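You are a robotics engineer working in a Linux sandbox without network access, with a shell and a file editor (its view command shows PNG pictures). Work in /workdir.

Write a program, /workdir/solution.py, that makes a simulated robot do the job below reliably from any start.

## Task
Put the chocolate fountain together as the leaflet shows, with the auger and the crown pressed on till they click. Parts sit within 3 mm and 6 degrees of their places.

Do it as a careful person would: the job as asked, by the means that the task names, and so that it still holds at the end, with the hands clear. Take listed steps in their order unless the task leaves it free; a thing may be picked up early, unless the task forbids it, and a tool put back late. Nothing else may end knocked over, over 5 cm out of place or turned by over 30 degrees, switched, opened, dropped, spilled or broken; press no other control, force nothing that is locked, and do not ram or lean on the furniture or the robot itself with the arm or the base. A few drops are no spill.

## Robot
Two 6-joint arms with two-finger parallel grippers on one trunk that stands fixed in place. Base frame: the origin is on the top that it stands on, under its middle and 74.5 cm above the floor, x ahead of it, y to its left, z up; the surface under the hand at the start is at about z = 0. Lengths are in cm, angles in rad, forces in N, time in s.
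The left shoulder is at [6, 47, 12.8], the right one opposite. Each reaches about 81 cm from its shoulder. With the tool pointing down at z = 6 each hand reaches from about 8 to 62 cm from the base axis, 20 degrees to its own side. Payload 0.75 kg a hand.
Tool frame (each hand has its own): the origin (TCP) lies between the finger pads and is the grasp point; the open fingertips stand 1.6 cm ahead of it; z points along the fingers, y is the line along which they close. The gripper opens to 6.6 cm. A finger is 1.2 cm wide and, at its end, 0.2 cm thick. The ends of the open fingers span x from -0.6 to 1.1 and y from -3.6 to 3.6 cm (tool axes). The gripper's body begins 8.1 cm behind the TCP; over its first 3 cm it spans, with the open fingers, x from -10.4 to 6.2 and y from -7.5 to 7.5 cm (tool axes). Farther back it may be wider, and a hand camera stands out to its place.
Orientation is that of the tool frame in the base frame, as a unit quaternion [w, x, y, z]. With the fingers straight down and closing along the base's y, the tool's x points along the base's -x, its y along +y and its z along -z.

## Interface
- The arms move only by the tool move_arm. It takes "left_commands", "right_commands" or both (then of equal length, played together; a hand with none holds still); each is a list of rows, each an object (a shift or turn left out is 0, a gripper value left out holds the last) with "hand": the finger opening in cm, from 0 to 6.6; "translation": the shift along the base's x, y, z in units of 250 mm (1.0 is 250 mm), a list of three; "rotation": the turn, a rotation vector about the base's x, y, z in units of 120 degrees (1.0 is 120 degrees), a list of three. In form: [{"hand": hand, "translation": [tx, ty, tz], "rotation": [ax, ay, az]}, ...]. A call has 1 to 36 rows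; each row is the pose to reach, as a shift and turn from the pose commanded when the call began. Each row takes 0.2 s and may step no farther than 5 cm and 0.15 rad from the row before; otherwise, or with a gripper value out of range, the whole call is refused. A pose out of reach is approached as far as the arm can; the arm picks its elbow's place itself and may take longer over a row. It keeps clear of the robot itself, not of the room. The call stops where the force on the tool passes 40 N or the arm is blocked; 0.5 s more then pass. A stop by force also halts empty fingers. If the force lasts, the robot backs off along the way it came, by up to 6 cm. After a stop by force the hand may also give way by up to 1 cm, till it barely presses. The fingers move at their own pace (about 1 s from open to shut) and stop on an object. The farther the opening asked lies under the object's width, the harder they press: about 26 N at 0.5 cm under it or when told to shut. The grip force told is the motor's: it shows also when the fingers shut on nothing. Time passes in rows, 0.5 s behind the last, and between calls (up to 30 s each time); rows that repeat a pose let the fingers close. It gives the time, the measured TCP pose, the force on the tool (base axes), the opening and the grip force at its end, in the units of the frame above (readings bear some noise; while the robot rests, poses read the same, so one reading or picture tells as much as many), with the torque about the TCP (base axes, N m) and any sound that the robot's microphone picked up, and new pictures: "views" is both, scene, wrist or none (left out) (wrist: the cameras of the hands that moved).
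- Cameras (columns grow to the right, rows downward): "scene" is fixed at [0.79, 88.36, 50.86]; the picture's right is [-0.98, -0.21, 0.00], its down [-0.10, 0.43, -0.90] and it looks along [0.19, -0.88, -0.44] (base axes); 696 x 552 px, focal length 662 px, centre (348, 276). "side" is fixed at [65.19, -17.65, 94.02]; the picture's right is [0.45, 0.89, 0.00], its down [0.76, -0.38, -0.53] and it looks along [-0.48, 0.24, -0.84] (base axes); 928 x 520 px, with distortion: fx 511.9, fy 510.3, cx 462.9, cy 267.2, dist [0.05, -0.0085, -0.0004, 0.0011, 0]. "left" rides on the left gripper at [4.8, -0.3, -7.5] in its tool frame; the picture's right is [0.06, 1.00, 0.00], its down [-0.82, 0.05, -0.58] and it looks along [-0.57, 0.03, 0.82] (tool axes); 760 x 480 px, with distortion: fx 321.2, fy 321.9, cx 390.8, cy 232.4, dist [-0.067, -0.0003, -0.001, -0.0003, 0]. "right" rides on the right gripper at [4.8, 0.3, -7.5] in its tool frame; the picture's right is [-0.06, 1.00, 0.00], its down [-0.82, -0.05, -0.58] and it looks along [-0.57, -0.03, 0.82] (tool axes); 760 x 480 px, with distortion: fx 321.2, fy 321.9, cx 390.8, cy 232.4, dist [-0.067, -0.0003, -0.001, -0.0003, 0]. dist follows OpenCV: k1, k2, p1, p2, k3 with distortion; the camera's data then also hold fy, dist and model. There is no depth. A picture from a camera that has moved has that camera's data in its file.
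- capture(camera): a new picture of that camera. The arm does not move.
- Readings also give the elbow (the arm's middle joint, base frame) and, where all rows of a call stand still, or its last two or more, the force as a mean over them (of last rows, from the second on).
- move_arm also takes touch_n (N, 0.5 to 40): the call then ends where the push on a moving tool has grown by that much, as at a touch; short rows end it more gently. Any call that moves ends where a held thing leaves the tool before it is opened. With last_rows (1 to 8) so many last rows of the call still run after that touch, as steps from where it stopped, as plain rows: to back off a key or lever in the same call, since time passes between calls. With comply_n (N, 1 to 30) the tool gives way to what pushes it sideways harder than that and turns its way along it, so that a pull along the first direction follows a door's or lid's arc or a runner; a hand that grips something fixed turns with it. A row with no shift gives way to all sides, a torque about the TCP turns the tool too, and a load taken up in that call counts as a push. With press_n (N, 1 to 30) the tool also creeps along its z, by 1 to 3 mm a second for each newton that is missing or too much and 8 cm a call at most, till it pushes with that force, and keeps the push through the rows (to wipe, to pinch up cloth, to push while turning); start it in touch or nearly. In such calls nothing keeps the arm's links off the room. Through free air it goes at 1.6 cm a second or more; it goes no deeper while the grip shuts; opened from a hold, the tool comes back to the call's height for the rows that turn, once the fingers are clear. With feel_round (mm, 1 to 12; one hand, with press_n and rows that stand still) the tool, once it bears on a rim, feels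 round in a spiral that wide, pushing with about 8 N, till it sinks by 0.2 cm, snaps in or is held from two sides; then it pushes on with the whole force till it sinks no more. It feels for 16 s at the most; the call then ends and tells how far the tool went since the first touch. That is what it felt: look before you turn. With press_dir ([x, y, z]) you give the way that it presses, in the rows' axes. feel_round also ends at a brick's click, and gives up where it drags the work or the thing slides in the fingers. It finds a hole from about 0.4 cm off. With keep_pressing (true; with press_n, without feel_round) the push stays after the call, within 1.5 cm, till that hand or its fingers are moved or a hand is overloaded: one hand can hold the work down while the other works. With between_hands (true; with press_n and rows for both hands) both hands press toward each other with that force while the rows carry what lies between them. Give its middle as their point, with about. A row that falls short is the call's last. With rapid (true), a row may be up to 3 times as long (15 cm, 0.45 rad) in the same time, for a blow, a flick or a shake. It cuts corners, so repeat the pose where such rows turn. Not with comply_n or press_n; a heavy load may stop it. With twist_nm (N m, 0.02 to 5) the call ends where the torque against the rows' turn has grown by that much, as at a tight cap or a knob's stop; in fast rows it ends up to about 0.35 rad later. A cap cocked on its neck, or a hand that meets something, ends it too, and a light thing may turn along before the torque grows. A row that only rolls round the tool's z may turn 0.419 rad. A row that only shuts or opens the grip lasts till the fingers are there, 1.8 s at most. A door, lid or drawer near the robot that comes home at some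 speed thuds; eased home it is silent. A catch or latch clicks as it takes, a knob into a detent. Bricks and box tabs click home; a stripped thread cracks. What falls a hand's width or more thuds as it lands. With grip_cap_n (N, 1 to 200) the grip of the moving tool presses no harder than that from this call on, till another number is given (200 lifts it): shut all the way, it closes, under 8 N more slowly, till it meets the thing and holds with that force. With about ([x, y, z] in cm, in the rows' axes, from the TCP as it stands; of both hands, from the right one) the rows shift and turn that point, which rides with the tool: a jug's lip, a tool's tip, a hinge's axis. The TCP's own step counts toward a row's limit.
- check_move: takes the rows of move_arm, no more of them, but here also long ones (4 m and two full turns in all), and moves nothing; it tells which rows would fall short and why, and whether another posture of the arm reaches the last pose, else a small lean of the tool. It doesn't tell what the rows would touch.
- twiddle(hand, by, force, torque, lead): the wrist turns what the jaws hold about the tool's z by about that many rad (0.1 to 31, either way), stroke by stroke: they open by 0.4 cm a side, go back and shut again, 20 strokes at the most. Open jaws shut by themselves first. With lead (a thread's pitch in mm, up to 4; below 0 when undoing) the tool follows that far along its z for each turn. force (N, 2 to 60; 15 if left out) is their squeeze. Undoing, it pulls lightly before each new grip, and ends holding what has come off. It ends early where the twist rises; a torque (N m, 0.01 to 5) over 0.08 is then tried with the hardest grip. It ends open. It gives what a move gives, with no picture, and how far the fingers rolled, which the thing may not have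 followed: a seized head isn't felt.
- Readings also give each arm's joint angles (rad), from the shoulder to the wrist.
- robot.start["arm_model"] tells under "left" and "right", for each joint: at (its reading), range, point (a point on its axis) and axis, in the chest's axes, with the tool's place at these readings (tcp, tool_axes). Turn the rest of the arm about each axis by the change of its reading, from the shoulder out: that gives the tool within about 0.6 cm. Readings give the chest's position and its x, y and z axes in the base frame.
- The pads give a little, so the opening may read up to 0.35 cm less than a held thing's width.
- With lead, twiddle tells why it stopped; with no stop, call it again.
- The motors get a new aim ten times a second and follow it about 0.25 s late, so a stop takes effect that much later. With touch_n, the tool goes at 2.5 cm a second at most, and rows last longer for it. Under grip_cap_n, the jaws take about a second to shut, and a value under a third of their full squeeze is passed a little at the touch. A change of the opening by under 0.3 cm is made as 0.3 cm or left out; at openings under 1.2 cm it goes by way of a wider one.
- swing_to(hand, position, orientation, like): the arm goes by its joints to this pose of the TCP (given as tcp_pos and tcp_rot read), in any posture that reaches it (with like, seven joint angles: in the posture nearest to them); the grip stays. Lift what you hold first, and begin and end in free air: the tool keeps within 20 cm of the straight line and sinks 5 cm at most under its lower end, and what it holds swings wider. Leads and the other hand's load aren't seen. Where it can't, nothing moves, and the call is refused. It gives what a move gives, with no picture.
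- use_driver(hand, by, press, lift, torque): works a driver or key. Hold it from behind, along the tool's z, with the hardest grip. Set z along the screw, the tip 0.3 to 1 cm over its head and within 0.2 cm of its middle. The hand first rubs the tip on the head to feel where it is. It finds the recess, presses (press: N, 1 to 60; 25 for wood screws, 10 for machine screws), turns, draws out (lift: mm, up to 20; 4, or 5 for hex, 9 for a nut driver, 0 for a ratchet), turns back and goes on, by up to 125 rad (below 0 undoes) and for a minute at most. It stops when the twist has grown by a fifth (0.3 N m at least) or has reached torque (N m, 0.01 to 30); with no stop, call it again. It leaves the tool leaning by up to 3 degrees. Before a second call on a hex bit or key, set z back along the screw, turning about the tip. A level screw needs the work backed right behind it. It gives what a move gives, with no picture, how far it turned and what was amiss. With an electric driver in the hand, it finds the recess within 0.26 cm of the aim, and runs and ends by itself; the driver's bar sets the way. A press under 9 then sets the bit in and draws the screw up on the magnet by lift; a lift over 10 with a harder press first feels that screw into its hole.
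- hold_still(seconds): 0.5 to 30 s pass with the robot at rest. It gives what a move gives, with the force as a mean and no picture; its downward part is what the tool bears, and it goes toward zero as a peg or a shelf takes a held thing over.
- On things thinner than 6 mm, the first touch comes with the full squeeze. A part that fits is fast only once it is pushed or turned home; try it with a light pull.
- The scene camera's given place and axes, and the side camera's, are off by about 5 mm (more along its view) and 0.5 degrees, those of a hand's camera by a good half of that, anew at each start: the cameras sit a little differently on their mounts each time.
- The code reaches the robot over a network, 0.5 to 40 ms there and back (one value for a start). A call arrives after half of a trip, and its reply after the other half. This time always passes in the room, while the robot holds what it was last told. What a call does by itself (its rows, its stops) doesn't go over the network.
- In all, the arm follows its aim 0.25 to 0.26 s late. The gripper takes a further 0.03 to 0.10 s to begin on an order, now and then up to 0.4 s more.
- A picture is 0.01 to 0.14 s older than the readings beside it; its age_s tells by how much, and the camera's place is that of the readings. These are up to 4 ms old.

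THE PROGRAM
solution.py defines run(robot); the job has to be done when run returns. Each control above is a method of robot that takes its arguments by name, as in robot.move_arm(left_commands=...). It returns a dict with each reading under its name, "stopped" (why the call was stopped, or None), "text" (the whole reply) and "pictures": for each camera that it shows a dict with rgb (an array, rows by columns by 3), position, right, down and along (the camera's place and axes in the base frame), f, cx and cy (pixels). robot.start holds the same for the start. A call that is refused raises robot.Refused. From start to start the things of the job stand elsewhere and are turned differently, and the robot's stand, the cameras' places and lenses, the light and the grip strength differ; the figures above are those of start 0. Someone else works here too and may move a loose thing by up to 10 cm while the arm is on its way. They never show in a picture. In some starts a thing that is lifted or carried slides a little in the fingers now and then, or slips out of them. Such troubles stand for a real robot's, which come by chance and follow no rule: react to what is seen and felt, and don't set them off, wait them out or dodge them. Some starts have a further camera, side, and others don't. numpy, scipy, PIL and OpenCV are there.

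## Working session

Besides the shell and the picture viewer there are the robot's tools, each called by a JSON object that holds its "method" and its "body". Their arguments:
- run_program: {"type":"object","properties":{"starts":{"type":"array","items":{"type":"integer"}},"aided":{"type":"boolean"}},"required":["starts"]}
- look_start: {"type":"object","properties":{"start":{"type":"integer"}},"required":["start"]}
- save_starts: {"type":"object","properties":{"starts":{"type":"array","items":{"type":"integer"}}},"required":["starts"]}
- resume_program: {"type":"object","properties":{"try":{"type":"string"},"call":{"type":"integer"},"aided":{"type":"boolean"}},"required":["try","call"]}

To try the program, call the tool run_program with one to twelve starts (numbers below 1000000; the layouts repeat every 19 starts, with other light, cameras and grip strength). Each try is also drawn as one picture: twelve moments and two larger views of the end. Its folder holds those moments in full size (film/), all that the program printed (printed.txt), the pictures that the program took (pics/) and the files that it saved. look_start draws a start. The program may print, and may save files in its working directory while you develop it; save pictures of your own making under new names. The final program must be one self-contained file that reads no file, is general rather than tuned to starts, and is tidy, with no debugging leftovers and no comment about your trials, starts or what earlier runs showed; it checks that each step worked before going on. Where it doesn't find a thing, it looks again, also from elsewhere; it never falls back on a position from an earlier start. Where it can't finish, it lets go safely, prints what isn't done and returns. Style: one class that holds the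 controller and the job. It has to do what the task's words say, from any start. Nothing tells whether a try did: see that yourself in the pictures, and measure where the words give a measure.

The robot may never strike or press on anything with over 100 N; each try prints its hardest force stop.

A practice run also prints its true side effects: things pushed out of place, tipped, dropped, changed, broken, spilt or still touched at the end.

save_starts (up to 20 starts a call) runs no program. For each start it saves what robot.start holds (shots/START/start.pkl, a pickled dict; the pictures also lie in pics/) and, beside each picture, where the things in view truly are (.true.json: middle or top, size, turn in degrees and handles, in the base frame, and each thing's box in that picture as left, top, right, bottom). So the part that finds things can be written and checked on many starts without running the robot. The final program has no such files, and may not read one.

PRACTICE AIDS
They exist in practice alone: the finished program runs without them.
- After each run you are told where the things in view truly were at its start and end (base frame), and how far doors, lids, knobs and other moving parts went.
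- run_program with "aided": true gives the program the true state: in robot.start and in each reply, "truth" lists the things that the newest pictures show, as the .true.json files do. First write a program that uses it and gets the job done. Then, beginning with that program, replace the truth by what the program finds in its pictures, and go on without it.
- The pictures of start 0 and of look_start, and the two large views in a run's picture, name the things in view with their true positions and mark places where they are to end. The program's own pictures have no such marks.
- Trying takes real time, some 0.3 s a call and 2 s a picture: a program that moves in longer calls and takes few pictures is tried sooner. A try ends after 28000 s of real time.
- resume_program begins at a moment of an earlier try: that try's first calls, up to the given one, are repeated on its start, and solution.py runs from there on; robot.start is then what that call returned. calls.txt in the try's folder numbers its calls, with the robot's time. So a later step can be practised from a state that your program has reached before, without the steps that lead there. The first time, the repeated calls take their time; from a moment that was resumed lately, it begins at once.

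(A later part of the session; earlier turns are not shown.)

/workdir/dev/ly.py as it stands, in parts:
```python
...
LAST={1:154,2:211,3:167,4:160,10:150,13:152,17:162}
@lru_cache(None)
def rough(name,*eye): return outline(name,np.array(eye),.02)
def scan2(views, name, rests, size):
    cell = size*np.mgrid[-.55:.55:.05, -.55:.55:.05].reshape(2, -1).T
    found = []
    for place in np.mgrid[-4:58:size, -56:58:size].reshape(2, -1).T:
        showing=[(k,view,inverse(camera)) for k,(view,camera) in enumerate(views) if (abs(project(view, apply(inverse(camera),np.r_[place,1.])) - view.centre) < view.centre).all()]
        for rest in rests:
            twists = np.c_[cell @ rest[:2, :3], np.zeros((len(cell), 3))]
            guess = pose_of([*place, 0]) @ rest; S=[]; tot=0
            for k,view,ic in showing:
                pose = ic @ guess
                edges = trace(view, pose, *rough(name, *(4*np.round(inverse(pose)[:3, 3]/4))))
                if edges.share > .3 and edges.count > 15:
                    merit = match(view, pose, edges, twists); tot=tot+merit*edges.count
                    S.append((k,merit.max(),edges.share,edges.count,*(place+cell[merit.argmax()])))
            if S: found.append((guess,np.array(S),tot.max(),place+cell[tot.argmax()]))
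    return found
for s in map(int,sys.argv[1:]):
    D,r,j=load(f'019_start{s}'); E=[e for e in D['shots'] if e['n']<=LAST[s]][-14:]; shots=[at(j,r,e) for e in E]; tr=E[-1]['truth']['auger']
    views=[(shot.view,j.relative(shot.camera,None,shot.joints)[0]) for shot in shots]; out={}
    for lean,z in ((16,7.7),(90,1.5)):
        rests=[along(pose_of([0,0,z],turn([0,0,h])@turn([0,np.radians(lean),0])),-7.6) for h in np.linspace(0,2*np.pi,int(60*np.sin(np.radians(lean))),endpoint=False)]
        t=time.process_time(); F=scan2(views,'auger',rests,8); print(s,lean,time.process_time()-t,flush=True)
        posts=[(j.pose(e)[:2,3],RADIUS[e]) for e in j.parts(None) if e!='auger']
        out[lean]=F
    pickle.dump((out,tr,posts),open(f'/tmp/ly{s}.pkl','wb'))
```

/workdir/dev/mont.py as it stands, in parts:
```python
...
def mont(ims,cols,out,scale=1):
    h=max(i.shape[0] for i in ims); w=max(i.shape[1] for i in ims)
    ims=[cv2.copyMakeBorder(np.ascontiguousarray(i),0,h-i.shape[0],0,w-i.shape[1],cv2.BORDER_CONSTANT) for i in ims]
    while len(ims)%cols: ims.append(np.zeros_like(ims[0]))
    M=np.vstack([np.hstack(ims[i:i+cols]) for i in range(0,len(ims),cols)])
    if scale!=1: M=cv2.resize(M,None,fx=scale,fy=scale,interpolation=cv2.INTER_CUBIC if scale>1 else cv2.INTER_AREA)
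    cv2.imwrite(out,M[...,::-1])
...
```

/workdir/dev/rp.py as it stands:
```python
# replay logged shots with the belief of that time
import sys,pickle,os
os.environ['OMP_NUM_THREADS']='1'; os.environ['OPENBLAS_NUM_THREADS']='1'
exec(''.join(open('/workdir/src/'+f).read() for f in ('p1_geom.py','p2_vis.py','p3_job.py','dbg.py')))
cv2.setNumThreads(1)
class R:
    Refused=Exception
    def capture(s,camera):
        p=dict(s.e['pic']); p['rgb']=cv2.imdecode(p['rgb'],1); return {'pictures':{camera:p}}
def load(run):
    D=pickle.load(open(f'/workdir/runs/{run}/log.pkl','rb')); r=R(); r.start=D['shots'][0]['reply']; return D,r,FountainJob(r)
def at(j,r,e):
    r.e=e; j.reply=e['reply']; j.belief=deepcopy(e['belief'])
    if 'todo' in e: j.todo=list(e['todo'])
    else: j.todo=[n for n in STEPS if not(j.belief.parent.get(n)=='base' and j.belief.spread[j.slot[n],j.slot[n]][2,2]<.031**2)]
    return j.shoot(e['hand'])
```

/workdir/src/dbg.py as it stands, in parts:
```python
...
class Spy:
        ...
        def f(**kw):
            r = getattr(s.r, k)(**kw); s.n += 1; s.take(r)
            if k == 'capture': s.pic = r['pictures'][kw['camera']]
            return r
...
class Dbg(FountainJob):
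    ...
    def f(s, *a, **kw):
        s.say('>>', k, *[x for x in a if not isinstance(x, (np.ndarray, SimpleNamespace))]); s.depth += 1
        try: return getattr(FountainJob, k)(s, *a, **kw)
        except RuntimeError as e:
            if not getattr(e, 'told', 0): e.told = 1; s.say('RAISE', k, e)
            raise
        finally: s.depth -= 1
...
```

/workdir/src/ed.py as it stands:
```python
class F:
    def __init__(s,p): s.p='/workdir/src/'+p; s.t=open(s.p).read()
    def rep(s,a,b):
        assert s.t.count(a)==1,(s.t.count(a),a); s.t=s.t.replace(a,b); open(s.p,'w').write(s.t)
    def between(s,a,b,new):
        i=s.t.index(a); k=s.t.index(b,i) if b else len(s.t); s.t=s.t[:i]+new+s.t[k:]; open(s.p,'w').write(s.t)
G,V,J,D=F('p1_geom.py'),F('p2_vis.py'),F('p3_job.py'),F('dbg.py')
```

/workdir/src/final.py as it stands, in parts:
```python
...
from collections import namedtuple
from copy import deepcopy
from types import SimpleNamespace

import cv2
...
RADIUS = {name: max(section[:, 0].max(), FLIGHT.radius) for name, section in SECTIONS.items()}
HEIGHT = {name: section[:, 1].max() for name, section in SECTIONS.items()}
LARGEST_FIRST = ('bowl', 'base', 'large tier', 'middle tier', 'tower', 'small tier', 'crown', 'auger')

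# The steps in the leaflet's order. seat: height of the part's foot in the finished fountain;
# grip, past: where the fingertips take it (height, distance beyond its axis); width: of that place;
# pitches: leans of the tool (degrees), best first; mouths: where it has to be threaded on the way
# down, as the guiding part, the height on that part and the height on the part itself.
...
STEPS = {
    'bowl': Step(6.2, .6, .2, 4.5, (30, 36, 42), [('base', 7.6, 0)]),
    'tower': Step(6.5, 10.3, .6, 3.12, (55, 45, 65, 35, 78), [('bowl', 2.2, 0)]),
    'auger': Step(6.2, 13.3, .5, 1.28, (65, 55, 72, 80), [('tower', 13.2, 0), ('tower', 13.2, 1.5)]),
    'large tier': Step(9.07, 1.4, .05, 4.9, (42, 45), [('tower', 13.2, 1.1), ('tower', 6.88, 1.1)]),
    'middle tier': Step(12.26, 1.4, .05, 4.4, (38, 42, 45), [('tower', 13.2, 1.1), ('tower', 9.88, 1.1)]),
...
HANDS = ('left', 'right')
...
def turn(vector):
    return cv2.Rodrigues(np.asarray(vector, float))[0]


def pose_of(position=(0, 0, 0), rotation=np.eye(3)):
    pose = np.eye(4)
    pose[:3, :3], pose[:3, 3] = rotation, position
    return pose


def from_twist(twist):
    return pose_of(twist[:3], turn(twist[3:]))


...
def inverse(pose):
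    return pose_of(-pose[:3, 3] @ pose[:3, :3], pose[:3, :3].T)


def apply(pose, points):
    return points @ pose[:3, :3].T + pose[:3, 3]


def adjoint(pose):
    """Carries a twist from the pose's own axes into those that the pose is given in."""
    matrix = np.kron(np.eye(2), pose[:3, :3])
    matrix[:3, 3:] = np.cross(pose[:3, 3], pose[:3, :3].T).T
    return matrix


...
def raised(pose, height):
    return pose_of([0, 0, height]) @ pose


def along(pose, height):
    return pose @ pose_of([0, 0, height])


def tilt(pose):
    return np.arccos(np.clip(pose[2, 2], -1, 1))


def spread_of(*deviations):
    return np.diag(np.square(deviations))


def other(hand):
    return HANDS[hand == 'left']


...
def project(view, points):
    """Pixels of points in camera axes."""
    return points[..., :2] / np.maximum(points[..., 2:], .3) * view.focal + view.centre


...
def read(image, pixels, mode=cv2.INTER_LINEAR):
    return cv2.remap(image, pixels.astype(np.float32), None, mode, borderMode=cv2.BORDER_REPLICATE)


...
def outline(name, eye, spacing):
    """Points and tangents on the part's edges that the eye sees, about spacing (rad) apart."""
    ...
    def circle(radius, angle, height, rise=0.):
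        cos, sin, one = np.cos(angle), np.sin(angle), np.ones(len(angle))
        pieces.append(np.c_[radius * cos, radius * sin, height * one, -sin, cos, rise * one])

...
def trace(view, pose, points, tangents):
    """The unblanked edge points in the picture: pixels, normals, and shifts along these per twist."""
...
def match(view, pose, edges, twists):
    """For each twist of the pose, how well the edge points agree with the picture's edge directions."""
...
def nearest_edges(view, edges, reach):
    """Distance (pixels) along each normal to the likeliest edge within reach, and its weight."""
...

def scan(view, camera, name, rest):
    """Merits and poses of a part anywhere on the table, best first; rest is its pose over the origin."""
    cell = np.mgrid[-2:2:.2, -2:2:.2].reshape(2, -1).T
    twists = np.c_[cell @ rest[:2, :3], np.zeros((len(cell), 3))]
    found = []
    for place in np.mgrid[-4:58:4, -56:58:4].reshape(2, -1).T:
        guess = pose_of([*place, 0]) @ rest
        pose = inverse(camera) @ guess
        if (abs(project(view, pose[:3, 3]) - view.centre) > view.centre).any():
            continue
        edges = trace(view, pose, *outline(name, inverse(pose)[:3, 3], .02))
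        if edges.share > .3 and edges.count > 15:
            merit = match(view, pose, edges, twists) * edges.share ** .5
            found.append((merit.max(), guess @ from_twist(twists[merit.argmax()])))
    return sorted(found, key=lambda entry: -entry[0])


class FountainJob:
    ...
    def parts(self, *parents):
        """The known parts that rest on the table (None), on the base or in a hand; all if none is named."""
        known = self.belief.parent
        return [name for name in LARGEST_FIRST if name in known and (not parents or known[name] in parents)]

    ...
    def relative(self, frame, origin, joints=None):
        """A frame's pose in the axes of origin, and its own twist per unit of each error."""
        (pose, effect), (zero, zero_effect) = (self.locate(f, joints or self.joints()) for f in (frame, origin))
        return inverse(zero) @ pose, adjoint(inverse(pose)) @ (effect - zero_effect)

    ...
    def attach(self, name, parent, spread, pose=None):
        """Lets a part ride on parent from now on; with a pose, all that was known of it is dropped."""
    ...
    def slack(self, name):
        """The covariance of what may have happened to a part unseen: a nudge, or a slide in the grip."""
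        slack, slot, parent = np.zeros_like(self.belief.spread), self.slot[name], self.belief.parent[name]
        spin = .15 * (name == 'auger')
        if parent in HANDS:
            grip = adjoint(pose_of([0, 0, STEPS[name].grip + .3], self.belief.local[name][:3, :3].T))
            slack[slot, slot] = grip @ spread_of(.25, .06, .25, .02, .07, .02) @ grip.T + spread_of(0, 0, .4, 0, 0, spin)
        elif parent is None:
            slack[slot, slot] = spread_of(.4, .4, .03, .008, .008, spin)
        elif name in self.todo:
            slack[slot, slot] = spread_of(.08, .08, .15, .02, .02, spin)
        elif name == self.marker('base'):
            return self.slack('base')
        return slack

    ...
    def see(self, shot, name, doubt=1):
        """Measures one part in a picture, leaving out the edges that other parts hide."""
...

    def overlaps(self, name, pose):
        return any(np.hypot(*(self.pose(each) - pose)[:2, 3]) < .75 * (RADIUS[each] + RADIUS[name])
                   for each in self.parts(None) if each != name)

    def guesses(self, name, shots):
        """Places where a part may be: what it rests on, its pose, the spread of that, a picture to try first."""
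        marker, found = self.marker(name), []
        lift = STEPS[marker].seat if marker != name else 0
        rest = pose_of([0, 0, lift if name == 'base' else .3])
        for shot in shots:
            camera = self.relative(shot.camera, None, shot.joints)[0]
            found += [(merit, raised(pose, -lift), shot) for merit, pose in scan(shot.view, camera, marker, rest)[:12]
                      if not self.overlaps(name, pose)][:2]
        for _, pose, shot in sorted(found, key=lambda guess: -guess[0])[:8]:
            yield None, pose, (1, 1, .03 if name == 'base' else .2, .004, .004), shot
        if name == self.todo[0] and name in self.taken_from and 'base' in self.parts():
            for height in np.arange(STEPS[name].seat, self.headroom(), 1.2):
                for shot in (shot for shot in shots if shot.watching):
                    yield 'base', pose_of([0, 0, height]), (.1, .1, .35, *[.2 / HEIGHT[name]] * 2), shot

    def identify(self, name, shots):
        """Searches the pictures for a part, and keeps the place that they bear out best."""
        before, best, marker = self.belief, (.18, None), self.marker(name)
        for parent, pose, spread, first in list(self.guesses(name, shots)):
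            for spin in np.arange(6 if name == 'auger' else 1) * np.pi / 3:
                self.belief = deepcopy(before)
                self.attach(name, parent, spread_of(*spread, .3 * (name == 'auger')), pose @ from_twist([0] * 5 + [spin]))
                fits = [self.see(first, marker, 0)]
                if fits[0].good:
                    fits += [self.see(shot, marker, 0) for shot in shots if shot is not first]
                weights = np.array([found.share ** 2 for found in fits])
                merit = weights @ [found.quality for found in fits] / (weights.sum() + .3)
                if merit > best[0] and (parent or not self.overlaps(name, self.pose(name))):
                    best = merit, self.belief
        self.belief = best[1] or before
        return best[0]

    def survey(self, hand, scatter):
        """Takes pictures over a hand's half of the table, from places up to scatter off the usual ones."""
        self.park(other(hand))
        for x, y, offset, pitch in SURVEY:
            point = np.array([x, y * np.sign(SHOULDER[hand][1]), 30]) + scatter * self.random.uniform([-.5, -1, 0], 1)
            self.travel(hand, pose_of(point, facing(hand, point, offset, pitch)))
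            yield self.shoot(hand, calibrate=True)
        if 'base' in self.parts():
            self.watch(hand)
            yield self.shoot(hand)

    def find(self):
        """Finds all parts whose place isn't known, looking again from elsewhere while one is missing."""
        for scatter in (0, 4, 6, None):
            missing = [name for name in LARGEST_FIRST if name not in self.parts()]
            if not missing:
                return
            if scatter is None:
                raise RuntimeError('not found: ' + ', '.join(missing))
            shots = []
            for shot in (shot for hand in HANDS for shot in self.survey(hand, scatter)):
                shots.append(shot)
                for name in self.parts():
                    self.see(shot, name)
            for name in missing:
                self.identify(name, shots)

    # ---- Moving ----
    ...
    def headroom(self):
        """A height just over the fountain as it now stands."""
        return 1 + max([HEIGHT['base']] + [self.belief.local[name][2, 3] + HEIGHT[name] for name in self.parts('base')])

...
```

```bash
cd /workdir/src && python3 - <<'E'
from ed import *
G.rep("from copy import deepcopy\n","from copy import deepcopy\nfrom functools import lru_cache\n")
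G.rep("""'crown', 'auger')

# The steps""","""'crown', 'auger')
# How a part may rest after a fall, other than upright: its tilt (degrees) and the height of its middle.
TOPPLED = {'tower': [(95, 2.4)], 'auger': [(16, 7.7), (90, 1.5)], 'crown': [(67, 2.6)]}

# The steps""")
G.rep('''def other(hand):''','''def spread_about(pose, height, *deviations):
    """The covariance of a part's twist, from deviations in its parent's axes at a height on the part."""
    carry = adjoint(pose_of([0, 0, height], pose[:3, :3].T))
    return carry @ spread_of(*deviations) @ carry.T


def middle(name, pose):
    return along(pose, HEIGHT[name] / 2)[:3, 3]


def other(hand):''')
V.between('def scan(',None,'''@lru_cache(None)
def rough_outline(name, *eye):
    return outline(name, np.array(eye), .02)


def scan(sights, name, rests, size):
    """Merits and poses of a part in each square of the table, best first, and the sight that shows it best.

    A sight is a view with the table's pose in its camera's axes; a rest is the part's pose over the origin.
    """
    square = size * np.mgrid[-.5:.5:.05, -.5:.5:.05].reshape(2, -1).T
    found = []
    for place in np.mgrid[-4:58:size, -56:58:size, 0:1].reshape(3, -1).T:
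        showing = [(index, view, table) for index, (view, table) in enumerate(sights)
                   if (abs(project(view, apply(table, place)) - view.centre) < view.centre).all()]
        for guess in (pose_of(place) @ rest for rest in rests if showing):
            twists = np.c_[square @ guess[:2, :3], np.zeros((len(square), 3))]
            merits, shares = np.zeros((len(sights), len(square))), 0
            for index, view, table in showing:
                pose = table @ guess
                edges = trace(view, pose, *rough_outline(name, *np.round(inverse(pose)[:3, 3] * 2 / size) * size / 2))
                if edges.share > .3 and edges.count > 15:
                    merits[index] = match(view, pose, edges, twists) * edges.share
                    shares += edges.share
            if shares:
                best = merits.sum(0).argmax()
                found.append((merits[:, best].sum() / shares ** .5, guess @ from_twist(twists[best]), merits[:, best].argmax()))
    return sorted(found, key=lambda entry: -entry[0])


''')
J.rep('''        spin = .15 * (name == 'auger')
        if parent in HANDS:
            grip = adjoint(pose_of([0, 0, STEPS[name].grip + .3], self.belief.local[name][:3, :3].T))
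            slack[slot, slot] = grip @ spread_of(.25, .06, .25, .02, .07, .02) @ grip.T + spread_of(0, 0, .4, 0, 0, spin)
        elif parent is None:
            slack[slot, slot] = spread_of(.4, .4, .03, .008, .008, spin)
''','''        pose, spin = self.belief.local[name], .15 * (name == 'auger')
        if parent in HANDS:
            slide = spread_about(pose, STEPS[name].grip + .3, .25, .06, .25, .02, .07, .02)
            slack[slot, slot] = slide + spread_of(0, 0, .4, 0, 0, spin)
        elif parent is None:
            nudge = spread_about(pose, 0, .4, .4, .03, .008, .008, .03 * tilt(pose))
            slack[slot, slot] = nudge + spread_of(0, 0, 0, 0, 0, spin)
''')
J.between('    def overlaps(','    def survey(','''    def overlaps(self, name, pose):
        spot = middle(name, pose)
        return any(np.hypot(*(middle(each, self.pose(each)) - spot)[:2]) < .75 * (RADIUS[each] + RADIUS[name])
                   for each in self.parts(None) if each != name)

    def sights(self, *shots):
        return [(shot.view, self.relative(None, shot.camera, shot.joints)[0]) for shot in shots]

    def standing(self, name, shots):
        """Guesses at an upright part on the table: what it rests on, pose, spread, a picture to try first."""
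        marker, found = self.marker(name), []
        lift = STEPS[marker].seat if marker != name else 0
        rest = pose_of([0, 0, lift if name == 'base' else .3])
        for shot in shots:
            found += [(merit, raised(pose, -lift), shot) for merit, pose, _ in scan(self.sights(shot), marker, [rest], 4)[:12]
                      if not self.overlaps(name, pose)][:2]
        for _, pose, shot in sorted(found, key=lambda guess: -guess[0])[:8]:
            yield None, pose, spread_of(1, 1, .03 if name == 'base' else .2, .004, .004, 0), shot

    def fallen(self, name, shots):
        """Guesses at a part that has toppled over on the table or has been left on the fountain."""
        for degrees, height in TOPPLED.get(name, []):
            lean = np.radians(degrees)
            rests = [along(pose_of([0, 0, height], turn([0, 0, heading]) @ turn([0, lean, 0])), -HEIGHT[name] / 2)
                     for heading in np.arange(0, 2 * np.pi, .1 / np.sin(lean))]
            found = scan(self.sights(*shots), name, rests, 8)[:300]
            for _, pose, index in [guess for guess in found if not self.overlaps(name, guess[1])][:10]:
                yield None, pose, spread_about(pose, HEIGHT[name] / 2, .7, .7, .3, .04, .04, .05), shots[index]
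        if name == self.todo[0] and name in self.taken_from and 'base' in self.parts():
            for height in np.arange(STEPS[name].seat, self.headroom(), 1.2):
                for shot in (shot for shot in shots if shot.watching):
                    yield 'base', pose_of([0, 0, height]), spread_of(.1, .1, .35, *[.2 / HEIGHT[name]] * 2, 0), shot

    def identify(self, name, shots, guesses):
        """Keeps the guess at a part that the pictures bear out best, and tells whether any held."""
        before, best, marker = self.belief, (.18, None), self.marker(name)
        for parent, pose, spread, first in list(guesses(name, shots)):
            for spin in np.arange(6 if name == 'auger' else 1) * np.pi / 3:
                self.belief = deepcopy(before)
                self.attach(name, parent, spread + spread_of(0, 0, 0, 0, 0, .3 * (name == 'auger')),
                            pose @ from_twist([0, 0, 0, 0, 0, spin]))
                fits = [self.see(first, marker, 0)]
                if fits[0].good:
                    fits += [self.see(shot, marker, 0) for shot in shots if shot is not first]
                weights = np.array([found.share ** 2 for found in fits])
                merit = weights @ [found.quality for found in fits] / (weights.sum() + .3)
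                self.tried(name, parent, merit, fits)
                if merit > best[0] and (parent or not self.overlaps(name, self.pose(name))):
                    best = merit, self.belief
        self.belief = best[1] or before
        return name in self.parts()

    def tried(self, *a): pass

''')
J.rep('''                self.identify(name, shots)
''','''                if not self.identify(name, shots, self.standing):
                    self.identify(name, shots, self.fallen)
''')
E
cd ../dev && cat > id2.py <<'E'
from rp import *
# id2.py name which run:last[:count] ... : replay identify on the last shots
name,which=sys.argv[1:3]
for a in sys.argv[3:]:
    run,last,*c=a.split(':'); D,r,j=load(run); E=[e for e in D['shots'] if e['n']<=int(last)][-int(c[0] if c else 14):]; shots=[at(j,r,e) for e in E]
    for i,s in enumerate(shots): s.watching=len(shots)==14 and i%7==6
    j.taken_from[name]=0; T=[]; j.belief.parent.pop(name,None); tr=E[-1]['truth'][name]
    def tried(name,parent,merit,fits):
        P=j.pose(name); T.append((merit,parent,(middle(name,P)-tr['centre']).round(1),round(np.degrees(tilt(P))),round(np.degrees(np.arctan2(P[1,2],P[0,2]))),' '.join(f'{f.quality*100:.0f}' for f in fits if f.count)))
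    j.tried=tried; t=time.process_time(); ok=j.identify(name,shots,getattr(j,which)); T.sort(key=lambda x:-x[0])
    print(run,tr['centre'],tr['tilt'],ok,round(time.process_time()-t)); seen=[]
    for x in T:
        if not any(np.linalg.norm(x[2]-y[2])<.5 and abs(x[4]-y[4])%350<20 for y in seen) and len(seen)<5: seen.append(x); print('   %.3f'%x[0],*x[1:],flush=True)
E
(python3 id2.py auger fallen 019_start1:154 019_start2:211 019_start3:167 019_start4:160 > /tmp/a.txt 2>&1 &  python3 id2.py auger fallen 019_start10:150 019_start13:152 019_start17:162 014_start0:218:12 > /tmp/b.txt 2>&1; wait); cat /tmp/a.txt /tmp/b.txt
```

```text
019_start1 [8.5, 11.2, 1.2] 90 False 96
   0.173 None [ 0.3 -0.2 -0.1] 91 -177 21 19 19 18 24 15 18 10
   0.152 None [-0.5 -0.1  0. ] 90 -177 17 17 14 17 23 15 16 10
   0.133 None [ 1.5 -0.1  0.1] 91 3 17 16 13 11 16 11 17 17 9
   0.130 base [ 17.3 -18.4  13.8] 0 83 17
   0.123 None [1.9 1.6 0.3] 90 0 16
019_start2 [22.8, 21.2, 7.8] 16 True 96
   0.246 None [ 0.2 -0.  -0.2] 16 113 32 28 22 28 28 26 29 10
   0.164 None [ 0.1 -0.2 -0.7] 16 113 23 13 18 20 17 23 21 1
   0.148 None [ 0.3 -0.6  0.1] 12 121 22 7 9 16 15 15 25 12
   0.139 None [ 0.3 -0.7 -0.4] 12 120 26 6 9 15 18 11 28 22 4
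   0.127 None [ -5.6 -18.   -0.1] 16 21 17
019_start3 [33.9, 35.1, 1.6] 90 False 95
   0.178 None [0.3 0.1 0. ] 89 153 28 21 20 19 23 4
   0.174 base [ -0.5 -32.5  12.2] 0 138 23
   0.151 None [ 0.9 -0.1 -0. ] 91 152 24 18 19 19 19 2
   0.149 None [ 1.5 -0.2 -0.5] 93 -26 24 16 14 17 19 6
   0.146 None [ 0.8 -0.2 -0. ] 93 -26 22 15 14 17 19 5
019_start4 [32.2, 20.8, 1.5] 90 False 94
   0.166 None [ 0.4 -0.   0.1] 88 120 23 19 24 22 25 11 16 16 4
   0.144 base [  2.  -27.5  13.5] 0 91 19
   0.138 None [-0.   0.6  0.1] 87 120 17 16 22 19 26 17 11 12 3
   0.136 None [ 1.  -0.6 -0.8] 89 -61 18 15 17 22 24 14 12 12 3
   0.136 None [ 0.8 -0.6  0.1] 86 120 18 16 20 18 23 8 13 12 4
019_start10 [18.3, 21.4, 7.8] 16 True 99
   0.246 None [ 0.5 -0.2 -0. ] 16 93 25 24 25 31 27 26 30 29 28 14
   0.203 None [ 0.4 -0.3 -0.5] 16 93 21 21 28 22 19 26 27 24 7
   0.181 base [  8.2 -17.2   6. ] 0 125 24
   0.140 None [0.6 0.3 0. ] 13 100 26 14 8 10 17 12 8 30 19 10
   0.138 None [-2.6 37.3 -6.5] 91 98 19 4
019_start13 [23.4, 28.5, 1.8] 87 True 89
   0.181 None [ 0.  -0.2  0.1] 87 -165 18 20 23 23 21 21 25 19 21 10
   0.152 None [0.9 0.1 0.1] 95 15 19 18 15 17 14 20 23 18 17 8
   0.145 None [ 0.3 -0.1 -0. ] 94 14 20 16 14 18 16 17 14 15 17 8
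   0.143 base [  2.6 -27.4  12. ] 0 -4 19
   0.141 None [1.6 0.2 0.1] 91 14 18 15 15 14 12 20 23 18 16 9
019_start17 [25.0, 14.3, 1.8] 93 True 102
   0.205 None [ 0.2 -0.3 -0.1] 93 -6 21 23 21 22 21 21 26 24 23 11
   0.186 base [ -4.1 -16.5  12. ] 0 30 24
   0.178 None [ 0.9 -0.5 -0.1] 93 -6 19 17 17 22 18 23 20 18 20 10
   0.177 None [ 0.2 -0.4  0.2] 89 175 21 16 18 18 15 16 17 18 18 23
   0.172 None [-0.8 -0.3 -0. ] 87 174 18 18 19 15 16 21 18 18 18
014_start0 [33.7, 2.5, 13.9] 0 False 76
   0.154 None [  8.3 -31.7  -6.2] 16 166 20
   0.130 None [-6.1  3.1 -6.2] 16 -90 17
   0.124 None [  8.7 -36.5  -6.2] 16 -152 16
   0.121 None [  3.5 -10.5  -6.2] 16 166 16
   0.111 None [ 10.7 -22.9  -6.2] 16 -131 14
```

```bash
cd /workdir/dev && cat > ov.py <<'E'
from rp import *
from core import mont,lab
ims=[]
for run,last,hd,tl in (('019_start4',160,120,90),('019_start13',152,-165,87),('019_start1',154,-177,90)):
    D,r,j=load(run); E=[e for e in D['shots'] if e['n']<=last][-14:]; shots=[at(j,r,e) for e in E]; tr=E[-1]['truth']['auger']; before=j.belief; best=(0,)
    pose=along(pose_of(np.array(tr['centre'])+[.25,-.1,0],turn([0,0,np.radians(hd)])@turn([0,np.radians(tl),0])),-7.6)
    for spin in np.arange(12)*np.pi/6:
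        j.belief=deepcopy(before); j.attach('auger',None,spread_about(pose,7.6,.2,.2,.1,.02,.02,.02)+spread_of(0,0,0,0,0,.3),pose@from_twist([0,0,0,0,0,spin]))
        F=[j.see(s,'auger',0) for s in shots]; m=sum(f.quality*f.share for f in F)
        if m>best[0]: best=m,j.belief,F
    j.belief=best[1]; print(run,[(round(f.quality,2),round(f.share,1)) for f in best[2] if f.count])
    for k in np.argsort([-f.share*f.count for f in best[2]])[:2]:
        s=shots[k]; T=j.relative('auger',s.camera,s.joints)[0]; e=trace(s.view,T,*outline('auger',inverse(T)[:3,3],.0125))
        a,d=e.normals.T; val=(read(s.view.field,e.pixels[None])[0]*np.c_[a*a-d*d,2*a*d]).sum(1); o,st=nearest_edges(s.view,e,2); hel=np.hypot(*e.points[:,:2].T)>1
        print('  helix',hel.sum(),val[hel].mean(),(st*(abs(o)<.8))[hel].mean()*.6,'rest',(~hel).sum(),val[~hel].mean(),(st*(abs(o)<.8))[~hel].mean()*.6)
        p0,p1=project(s.view,apply(T,np.array([[0,0,0],[0,0,15.2]]))); u=(p1-p0); L=np.linalg.norm(u); u/=L; sc=1200/L; M=sc*np.array([u,[-u[1],u[0]]]); M=np.c_[M,np.array([50,120])-M@p0]
        im=cv2.warpAffine((s.view.image-25).clip(0,255).astype(np.uint8),M,(1300,240),flags=cv2.INTER_CUBIC)
        for q,v in zip(e.pixels,val): cv2.circle(im,tuple((M@np.r_[q,1]).astype(int).tolist()),2,(0,255,0) if v>.15 else (0,0,255),-1)
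        ims.append(im)
mont(ims,1,'../v/a.png')
E
python3 ov.py
```

```text
019_start4 [(np.float64(0.19), np.float64(1.0)), (np.float64(0.22), np.float64(1.0)), (np.float64(0.23), np.float64(0.7)), (np.float64(0.21), np.float64(1.0)), (np.float64(0.27), np.float64(0.5)), (np.float64(0.15), np.float64(0.6)), (np.float64(0.17), np.float64(0.9)), (np.float64(0.16), np.float64(1.0)), (np.float64(0.07), np.float64(1.0))]
  helix 79 0.08231925093836813 0.23276086 rest 65 0.36706401401232924 0.398681
  helix 81 0.07758408866088609 0.2871962 rest 66 0.30383695732793026 0.47071657
019_start13 [(np.float64(0.22), np.float64(1.0)), (np.float64(0.21), np.float64(1.0)), (np.float64(0.21), np.float64(0.5)), (np.float64(0.22), np.float64(1.0)), (np.float64(0.19), np.float64(0.6)), (np.float64(0.21), np.float64(0.6)), (np.float64(0.26), np.float64(0.3)), (np.float64(0.21), np.float64(0.6)), (np.float64(0.2), np.float64(1.0)), (np.float64(0.1), np.float64(1.0))]
  helix 79 0.15549016814198932 0.3505164 rest 63 0.27915843195488277 0.5021928
  helix 75 0.13227402962860157 0.37285703 rest 62 0.3008914824364383 0.48093042
019_start1 [(np.float64(0.19), np.float64(1.0)), (np.float64(0.19), np.float64(1.0)), (np.float64(0.17), np.float64(1.0)), (np.float64(0.22), np.float64(1.0)), (np.float64(0.24), np.float64(0.6)), (np.float64(0.15), np.float64(1.0)), (np.float64(0.18), np.float64(1.0)), (np.float64(0.1), np.float64(0.6))]
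  helix 73 0.08942023064581556 0.19946907 rest 61 0.37047330918886967 0.4179246
  helix 74 0.07670198804333601 0.20785059 rest 55 0.29598711721651777 0.40467554
```

View /workdir/v/a.png

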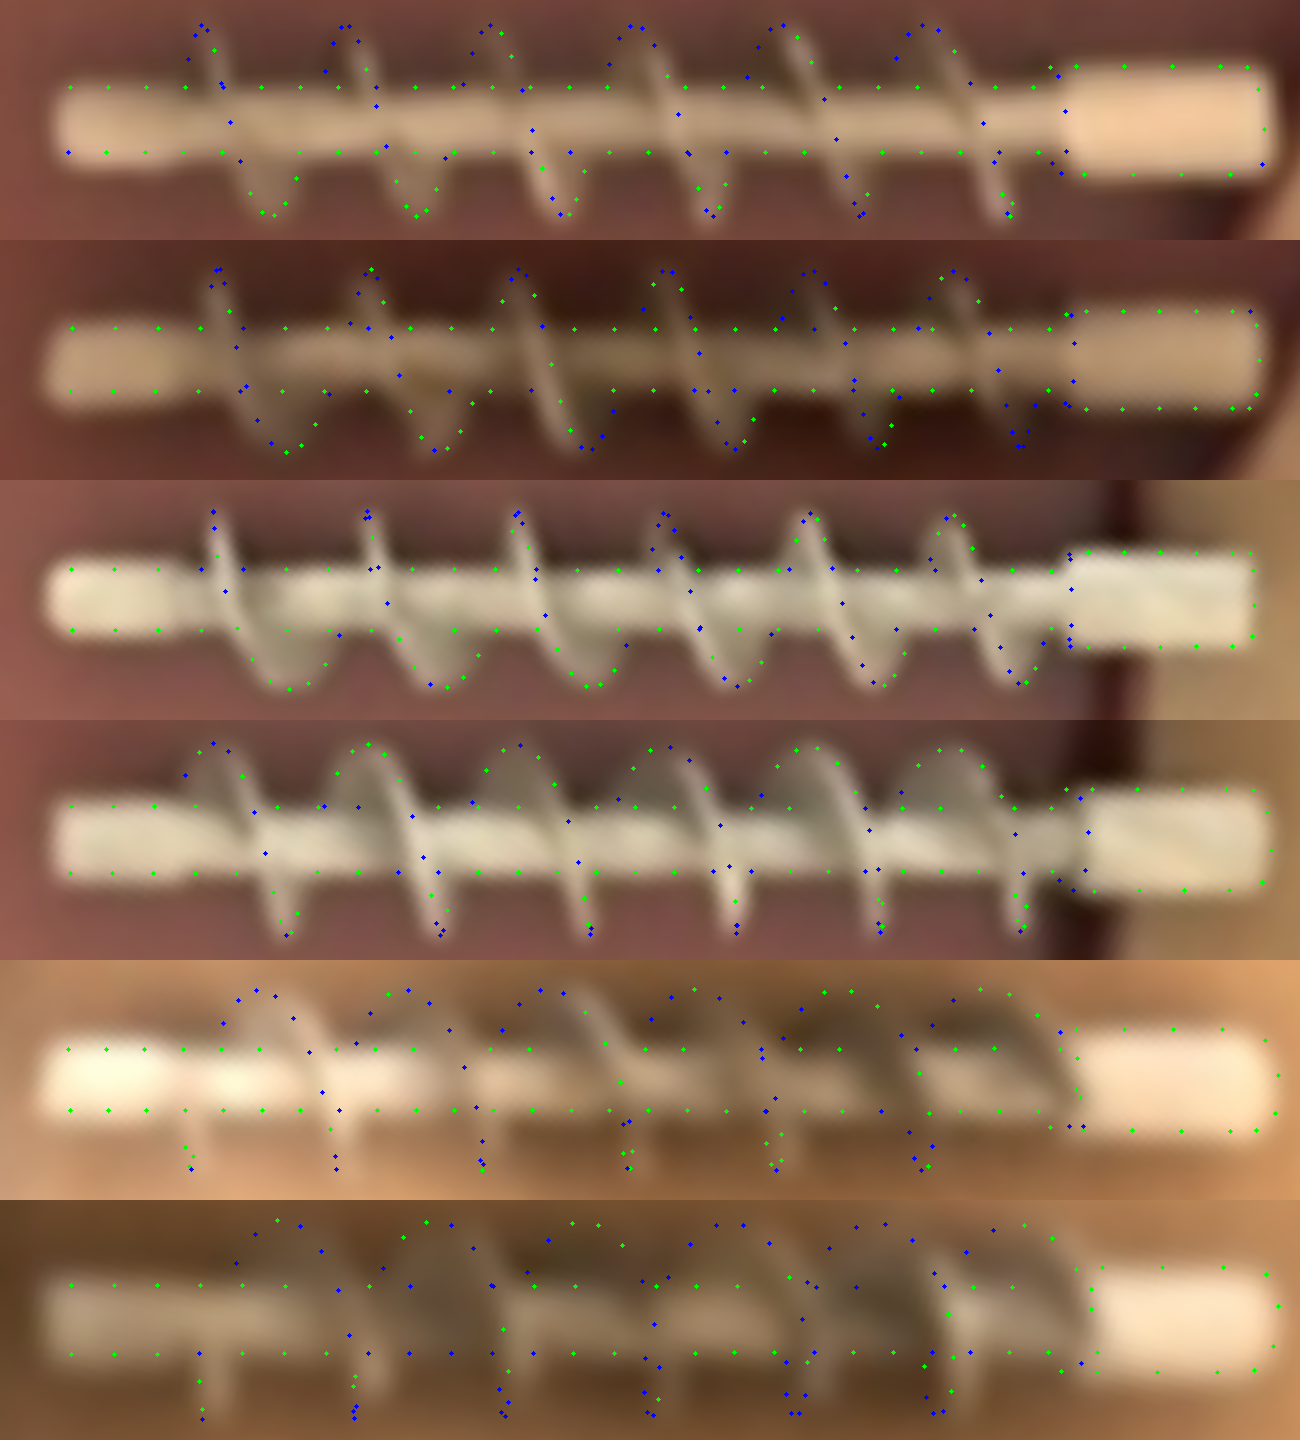

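```bash
cd /workdir/runs && for d in 01[568]_*; do awk -v d=$d '/>> release auger/{on=1} /fit_part large/{on=0} on&&/ fit . auger/{o=o" "$4":"$7"/"$11} END{print d,o}' $d/log.txt; done | sed 's/0\././g' | cut -c1-130 | awk 'NR%2'; echo; for d in 019_start10 019_start17; do awk -v d=$d '/DROP/{on=1} on&&/ fit . auger/{o=o" "$4":"$7"/"$11} on&&/RAISE/{o=o" |"} END{print d,o}' $d/log.txt; cat $d/printed.txt | head; done| sed 's/0\././g'
```

```text
015_start0  r:.22/52 l:.30/57 l:.37/46 r:.25/41 r:.21/40 r:.25/40 l:.37/51
015_start12  r:.13/65 l:.34/65 l:.36/49 r:.19/43 r:.17/41 r:.24/41 l:.44/54
015_start14  r:.14/66 l:.38/71 l:.41/53 r:.22/42 r:.14/40 r:.20/40 l:.40/56
015_start17  r:.16/67 l:.37/61 l:.38/48 r:.20/43 r:.19/40 r:.18/41 l:.36/53
015_start2  r:.20/44 l:.39/58 l:.40/48 r:.23/40 r:.18/40 r:.21/40 l:.42/51
015_start5  r:.19/55 l:.39/59 l:.38/49 r:.26/41 r:.17/41 r:.22/41 l:.38/53
016_start19  r:.22/44 l:.33/63 l:.33/54 r:.21/40 r:.11/40 r:.18/40 l:.35/53
016_start21  r:.16/69 l:.29/70 l:.37/49 r:.20/46 r:.17/40 r:.20/40 l:.37/54
016_start23  r:.22/48 l:.36/58 l:.38/50 r:.27/41 r:.13/41 r:.24/41 l:.40/50
016_start25  r:.15/69 l:.40/74 l:.39/53 r:.24/42 r:.15/40 r:.25/41 l:.40/56
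016_start27  r:.13/73 l:.36/69 l:.38/46 r:.20/47 r:.15/42 r:.20/42 l:.40/49
016_start30  r:.18/61 l:.38/64 l:.41/51 r:.20/42 r:.12/41 r:.22/41 l:.35/55
018_start200  r:.18/54 l:.30/55 l:.38/49 r:.18/42 r:.16/42 r:.20/42 l:.35/50
018_start202  r:.21/64 l:.36/58 l:.41/50 r:.23/42 r:.16/42 r:.19/42 l:.37/52
018_start204  r:.20/53 l:.40/56 l:.38/49 r:.22/42 r:.09/42 r:.20/42 l:.36/51
018_start206  r:.11/64 l:.36/73 l:.37/46 r:.20/46 r:.19/41 r:.23/41 l:.40/50
018_start208  r:.19/57 l:.43/57 l:.41/49 r:.22/43 r:.17/43 r:.22/43 l:.40/51
018_start210  r:.18/72 l:.31/63 l:.40/50 r:.24/40 r:.14/40 r:.21/40 l:.36/53

019_start10  | l:.22/38 r:.16/51 r:.14/50 l:.26/38 | l:.21/38 r:.17/50 l:.02/42 l:.02/41 r:.16/55 r:.19/54 | l:.09/57 r:-.01/45 r:.16/44 l:.15/48 | l:.21/38 r:.13/51 r:.16/52 l:.22/38 |
Setback: dev drop
Setback: the auger is not seen where it should be
Setback: the auger did not click home
Setback: the auger is not seen where it should be
Setback: the auger is not seen where it should be
Not done: auger, large tier, middle tier, small tier, crown
calls 304 pics 104 time 836.6 cpu 166
019_start17  | l:.18/38 r:.18/47 l:-.02/41 l:-.00/41 r:.19/49 | l:.01/41 r:.14/51 r:.19/53 l:.03/41 l:.03/41 r:.18/52 | l:.01/41 r:.14/54 r:.16/54 l:.13/41 | l:.12/38 r:.16/51 r:.14/52 l:.17/38 |
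Setback: dev drop
Setback: the auger did not click home
Setback: the auger did not click home
Setback: the auger is not seen where it should be
Setback: the auger is not seen where it should be
Not done: auger, large tier, middle tier, small tier, crown
calls 305 pics 98 time 778.8 cpu 154
```

```bash
cd /workdir/dev && cat > id3.py <<'E'
from rp import *
# statistics of true and false guesses in first surveys
out=[]
for run in sys.argv[2:]:
    D,r,j=load(run); E=D['shots'][:12]; shots=[at(j,r,e) for e in E]
    for name in LARGEST_FIRST:
        tr=D['shots'][13]['truth'][name]
        def tried(name,parent,merit,fits):
            P=j.pose(name); out.append((run,name,np.linalg.norm(middle(name,P)-tr['centre']),j.overlaps(name,P),merit,[(f.quality,f.share,f.count) for f in fits]))
        j.tried=tried; t=time.process_time(); ok=j.identify(name,shots,j.standing); print(run,name,ok,round(time.process_time()-t),ok and (middle(name,j.pose(name))-tr['centre']).round(1),flush=True)
pickle.dump(out,open(sys.argv[1],'wb'))
E
(python3 id3.py /tmp/s1.pkl 018_start20{0,1,2,3,4,5} > /tmp/a.txt 2>&1 &  python3 id3.py /tmp/s2.pkl 018_start20{6,7,8,9} 018_start21{0,1} > /tmp/b.txt 2>&1; wait); head -8 /tmp/a.txt; grep -c True /tmp/a.txt /tmp/b.txt
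cat > id4.py <<'E'
import pickle,numpy as np,collections
O=pickle.load(open('/tmp/s1.pkl','rb'))+pickle.load(open('/tmp/s2.pkl','rb'))
def new(o):
    q,s,c=np.array(o[5]).T; return q@s**2/((s**2).sum()+1e-6)-1.5/(c.sum()+1)**.5
for nm,f in (('old',lambda o:o[4]),('new',new)):
  for name in dict.fromkeys(o[1] for o in O):
    T=collections.defaultdict(lambda:-1); F=collections.defaultdict(lambda:-1)
    for o in O:
        if o[1]==name and not o[3]:
            X=T if o[2]<2.5 else F; X[o[0]]=max(X[o[0]],f(o))
    print(nm,name,np.round(sorted(T.values())[:3],2),np.round(sorted(F.values())[-3:],2))
E
python3 id4.py
```

```text
018_start200 bowl True 12 [ 0.2 -0.3 -0.1]
018_start200 base True 7 [ 0.1 -0.2 -0. ]
018_start200 large tier True 8 [ 0.1 -0.2 -0. ]
018_start200 middle tier True 8 [ 0.1 -0.2  0. ]
018_start200 tower True 8 [ 0.2 -0.1 -0. ]
018_start200 small tier True 6 [ 0.2 -0.2 -0. ]
018_start200 crown True 8 [ 0.1 -0.2 -0. ]
018_start200 auger True 12 [ 0.3 -0.2  0. ]
/tmp/a.txt:48
/tmp/b.txt:48
old bowl [0.34 0.34 0.36] [0.09 0.1  0.1 ]
old base [0.4  0.4  0.41] []
old large tier [0.3 0.3 0.3] [0.13 0.13 0.14]
old middle tier [0.27 0.28 0.28] [0.12 0.12 0.13]
old tower [0.21 0.22 0.23] [0.13 0.13 0.13]
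old small tier [0.27 0.28 0.28] [0.12 0.14 0.15]
old crown [0.3  0.3  0.31] [0.12 0.12 0.13]
old auger [0.26 0.27 0.27] [0.13 0.13 0.13]
new bowl [0.33 0.34 0.36] [0.05 0.05 0.06]
new base [0.37 0.38 0.38] []
new large tier [0.27 0.27 0.27] [0.08 0.1  0.11]
new middle tier [0.23 0.25 0.25] [0.04 0.08 0.09]
new tower [0.17 0.19 0.19] [0.05 0.07 0.08]
new small tier [0.24 0.24 0.24] [0.05 0.08 0.1 ]
new crown [0.26 0.26 0.27] [0.05 0.06 0.07]
new auger [0.21 0.22 0.22] [-0.01 -0.    0.01]
```

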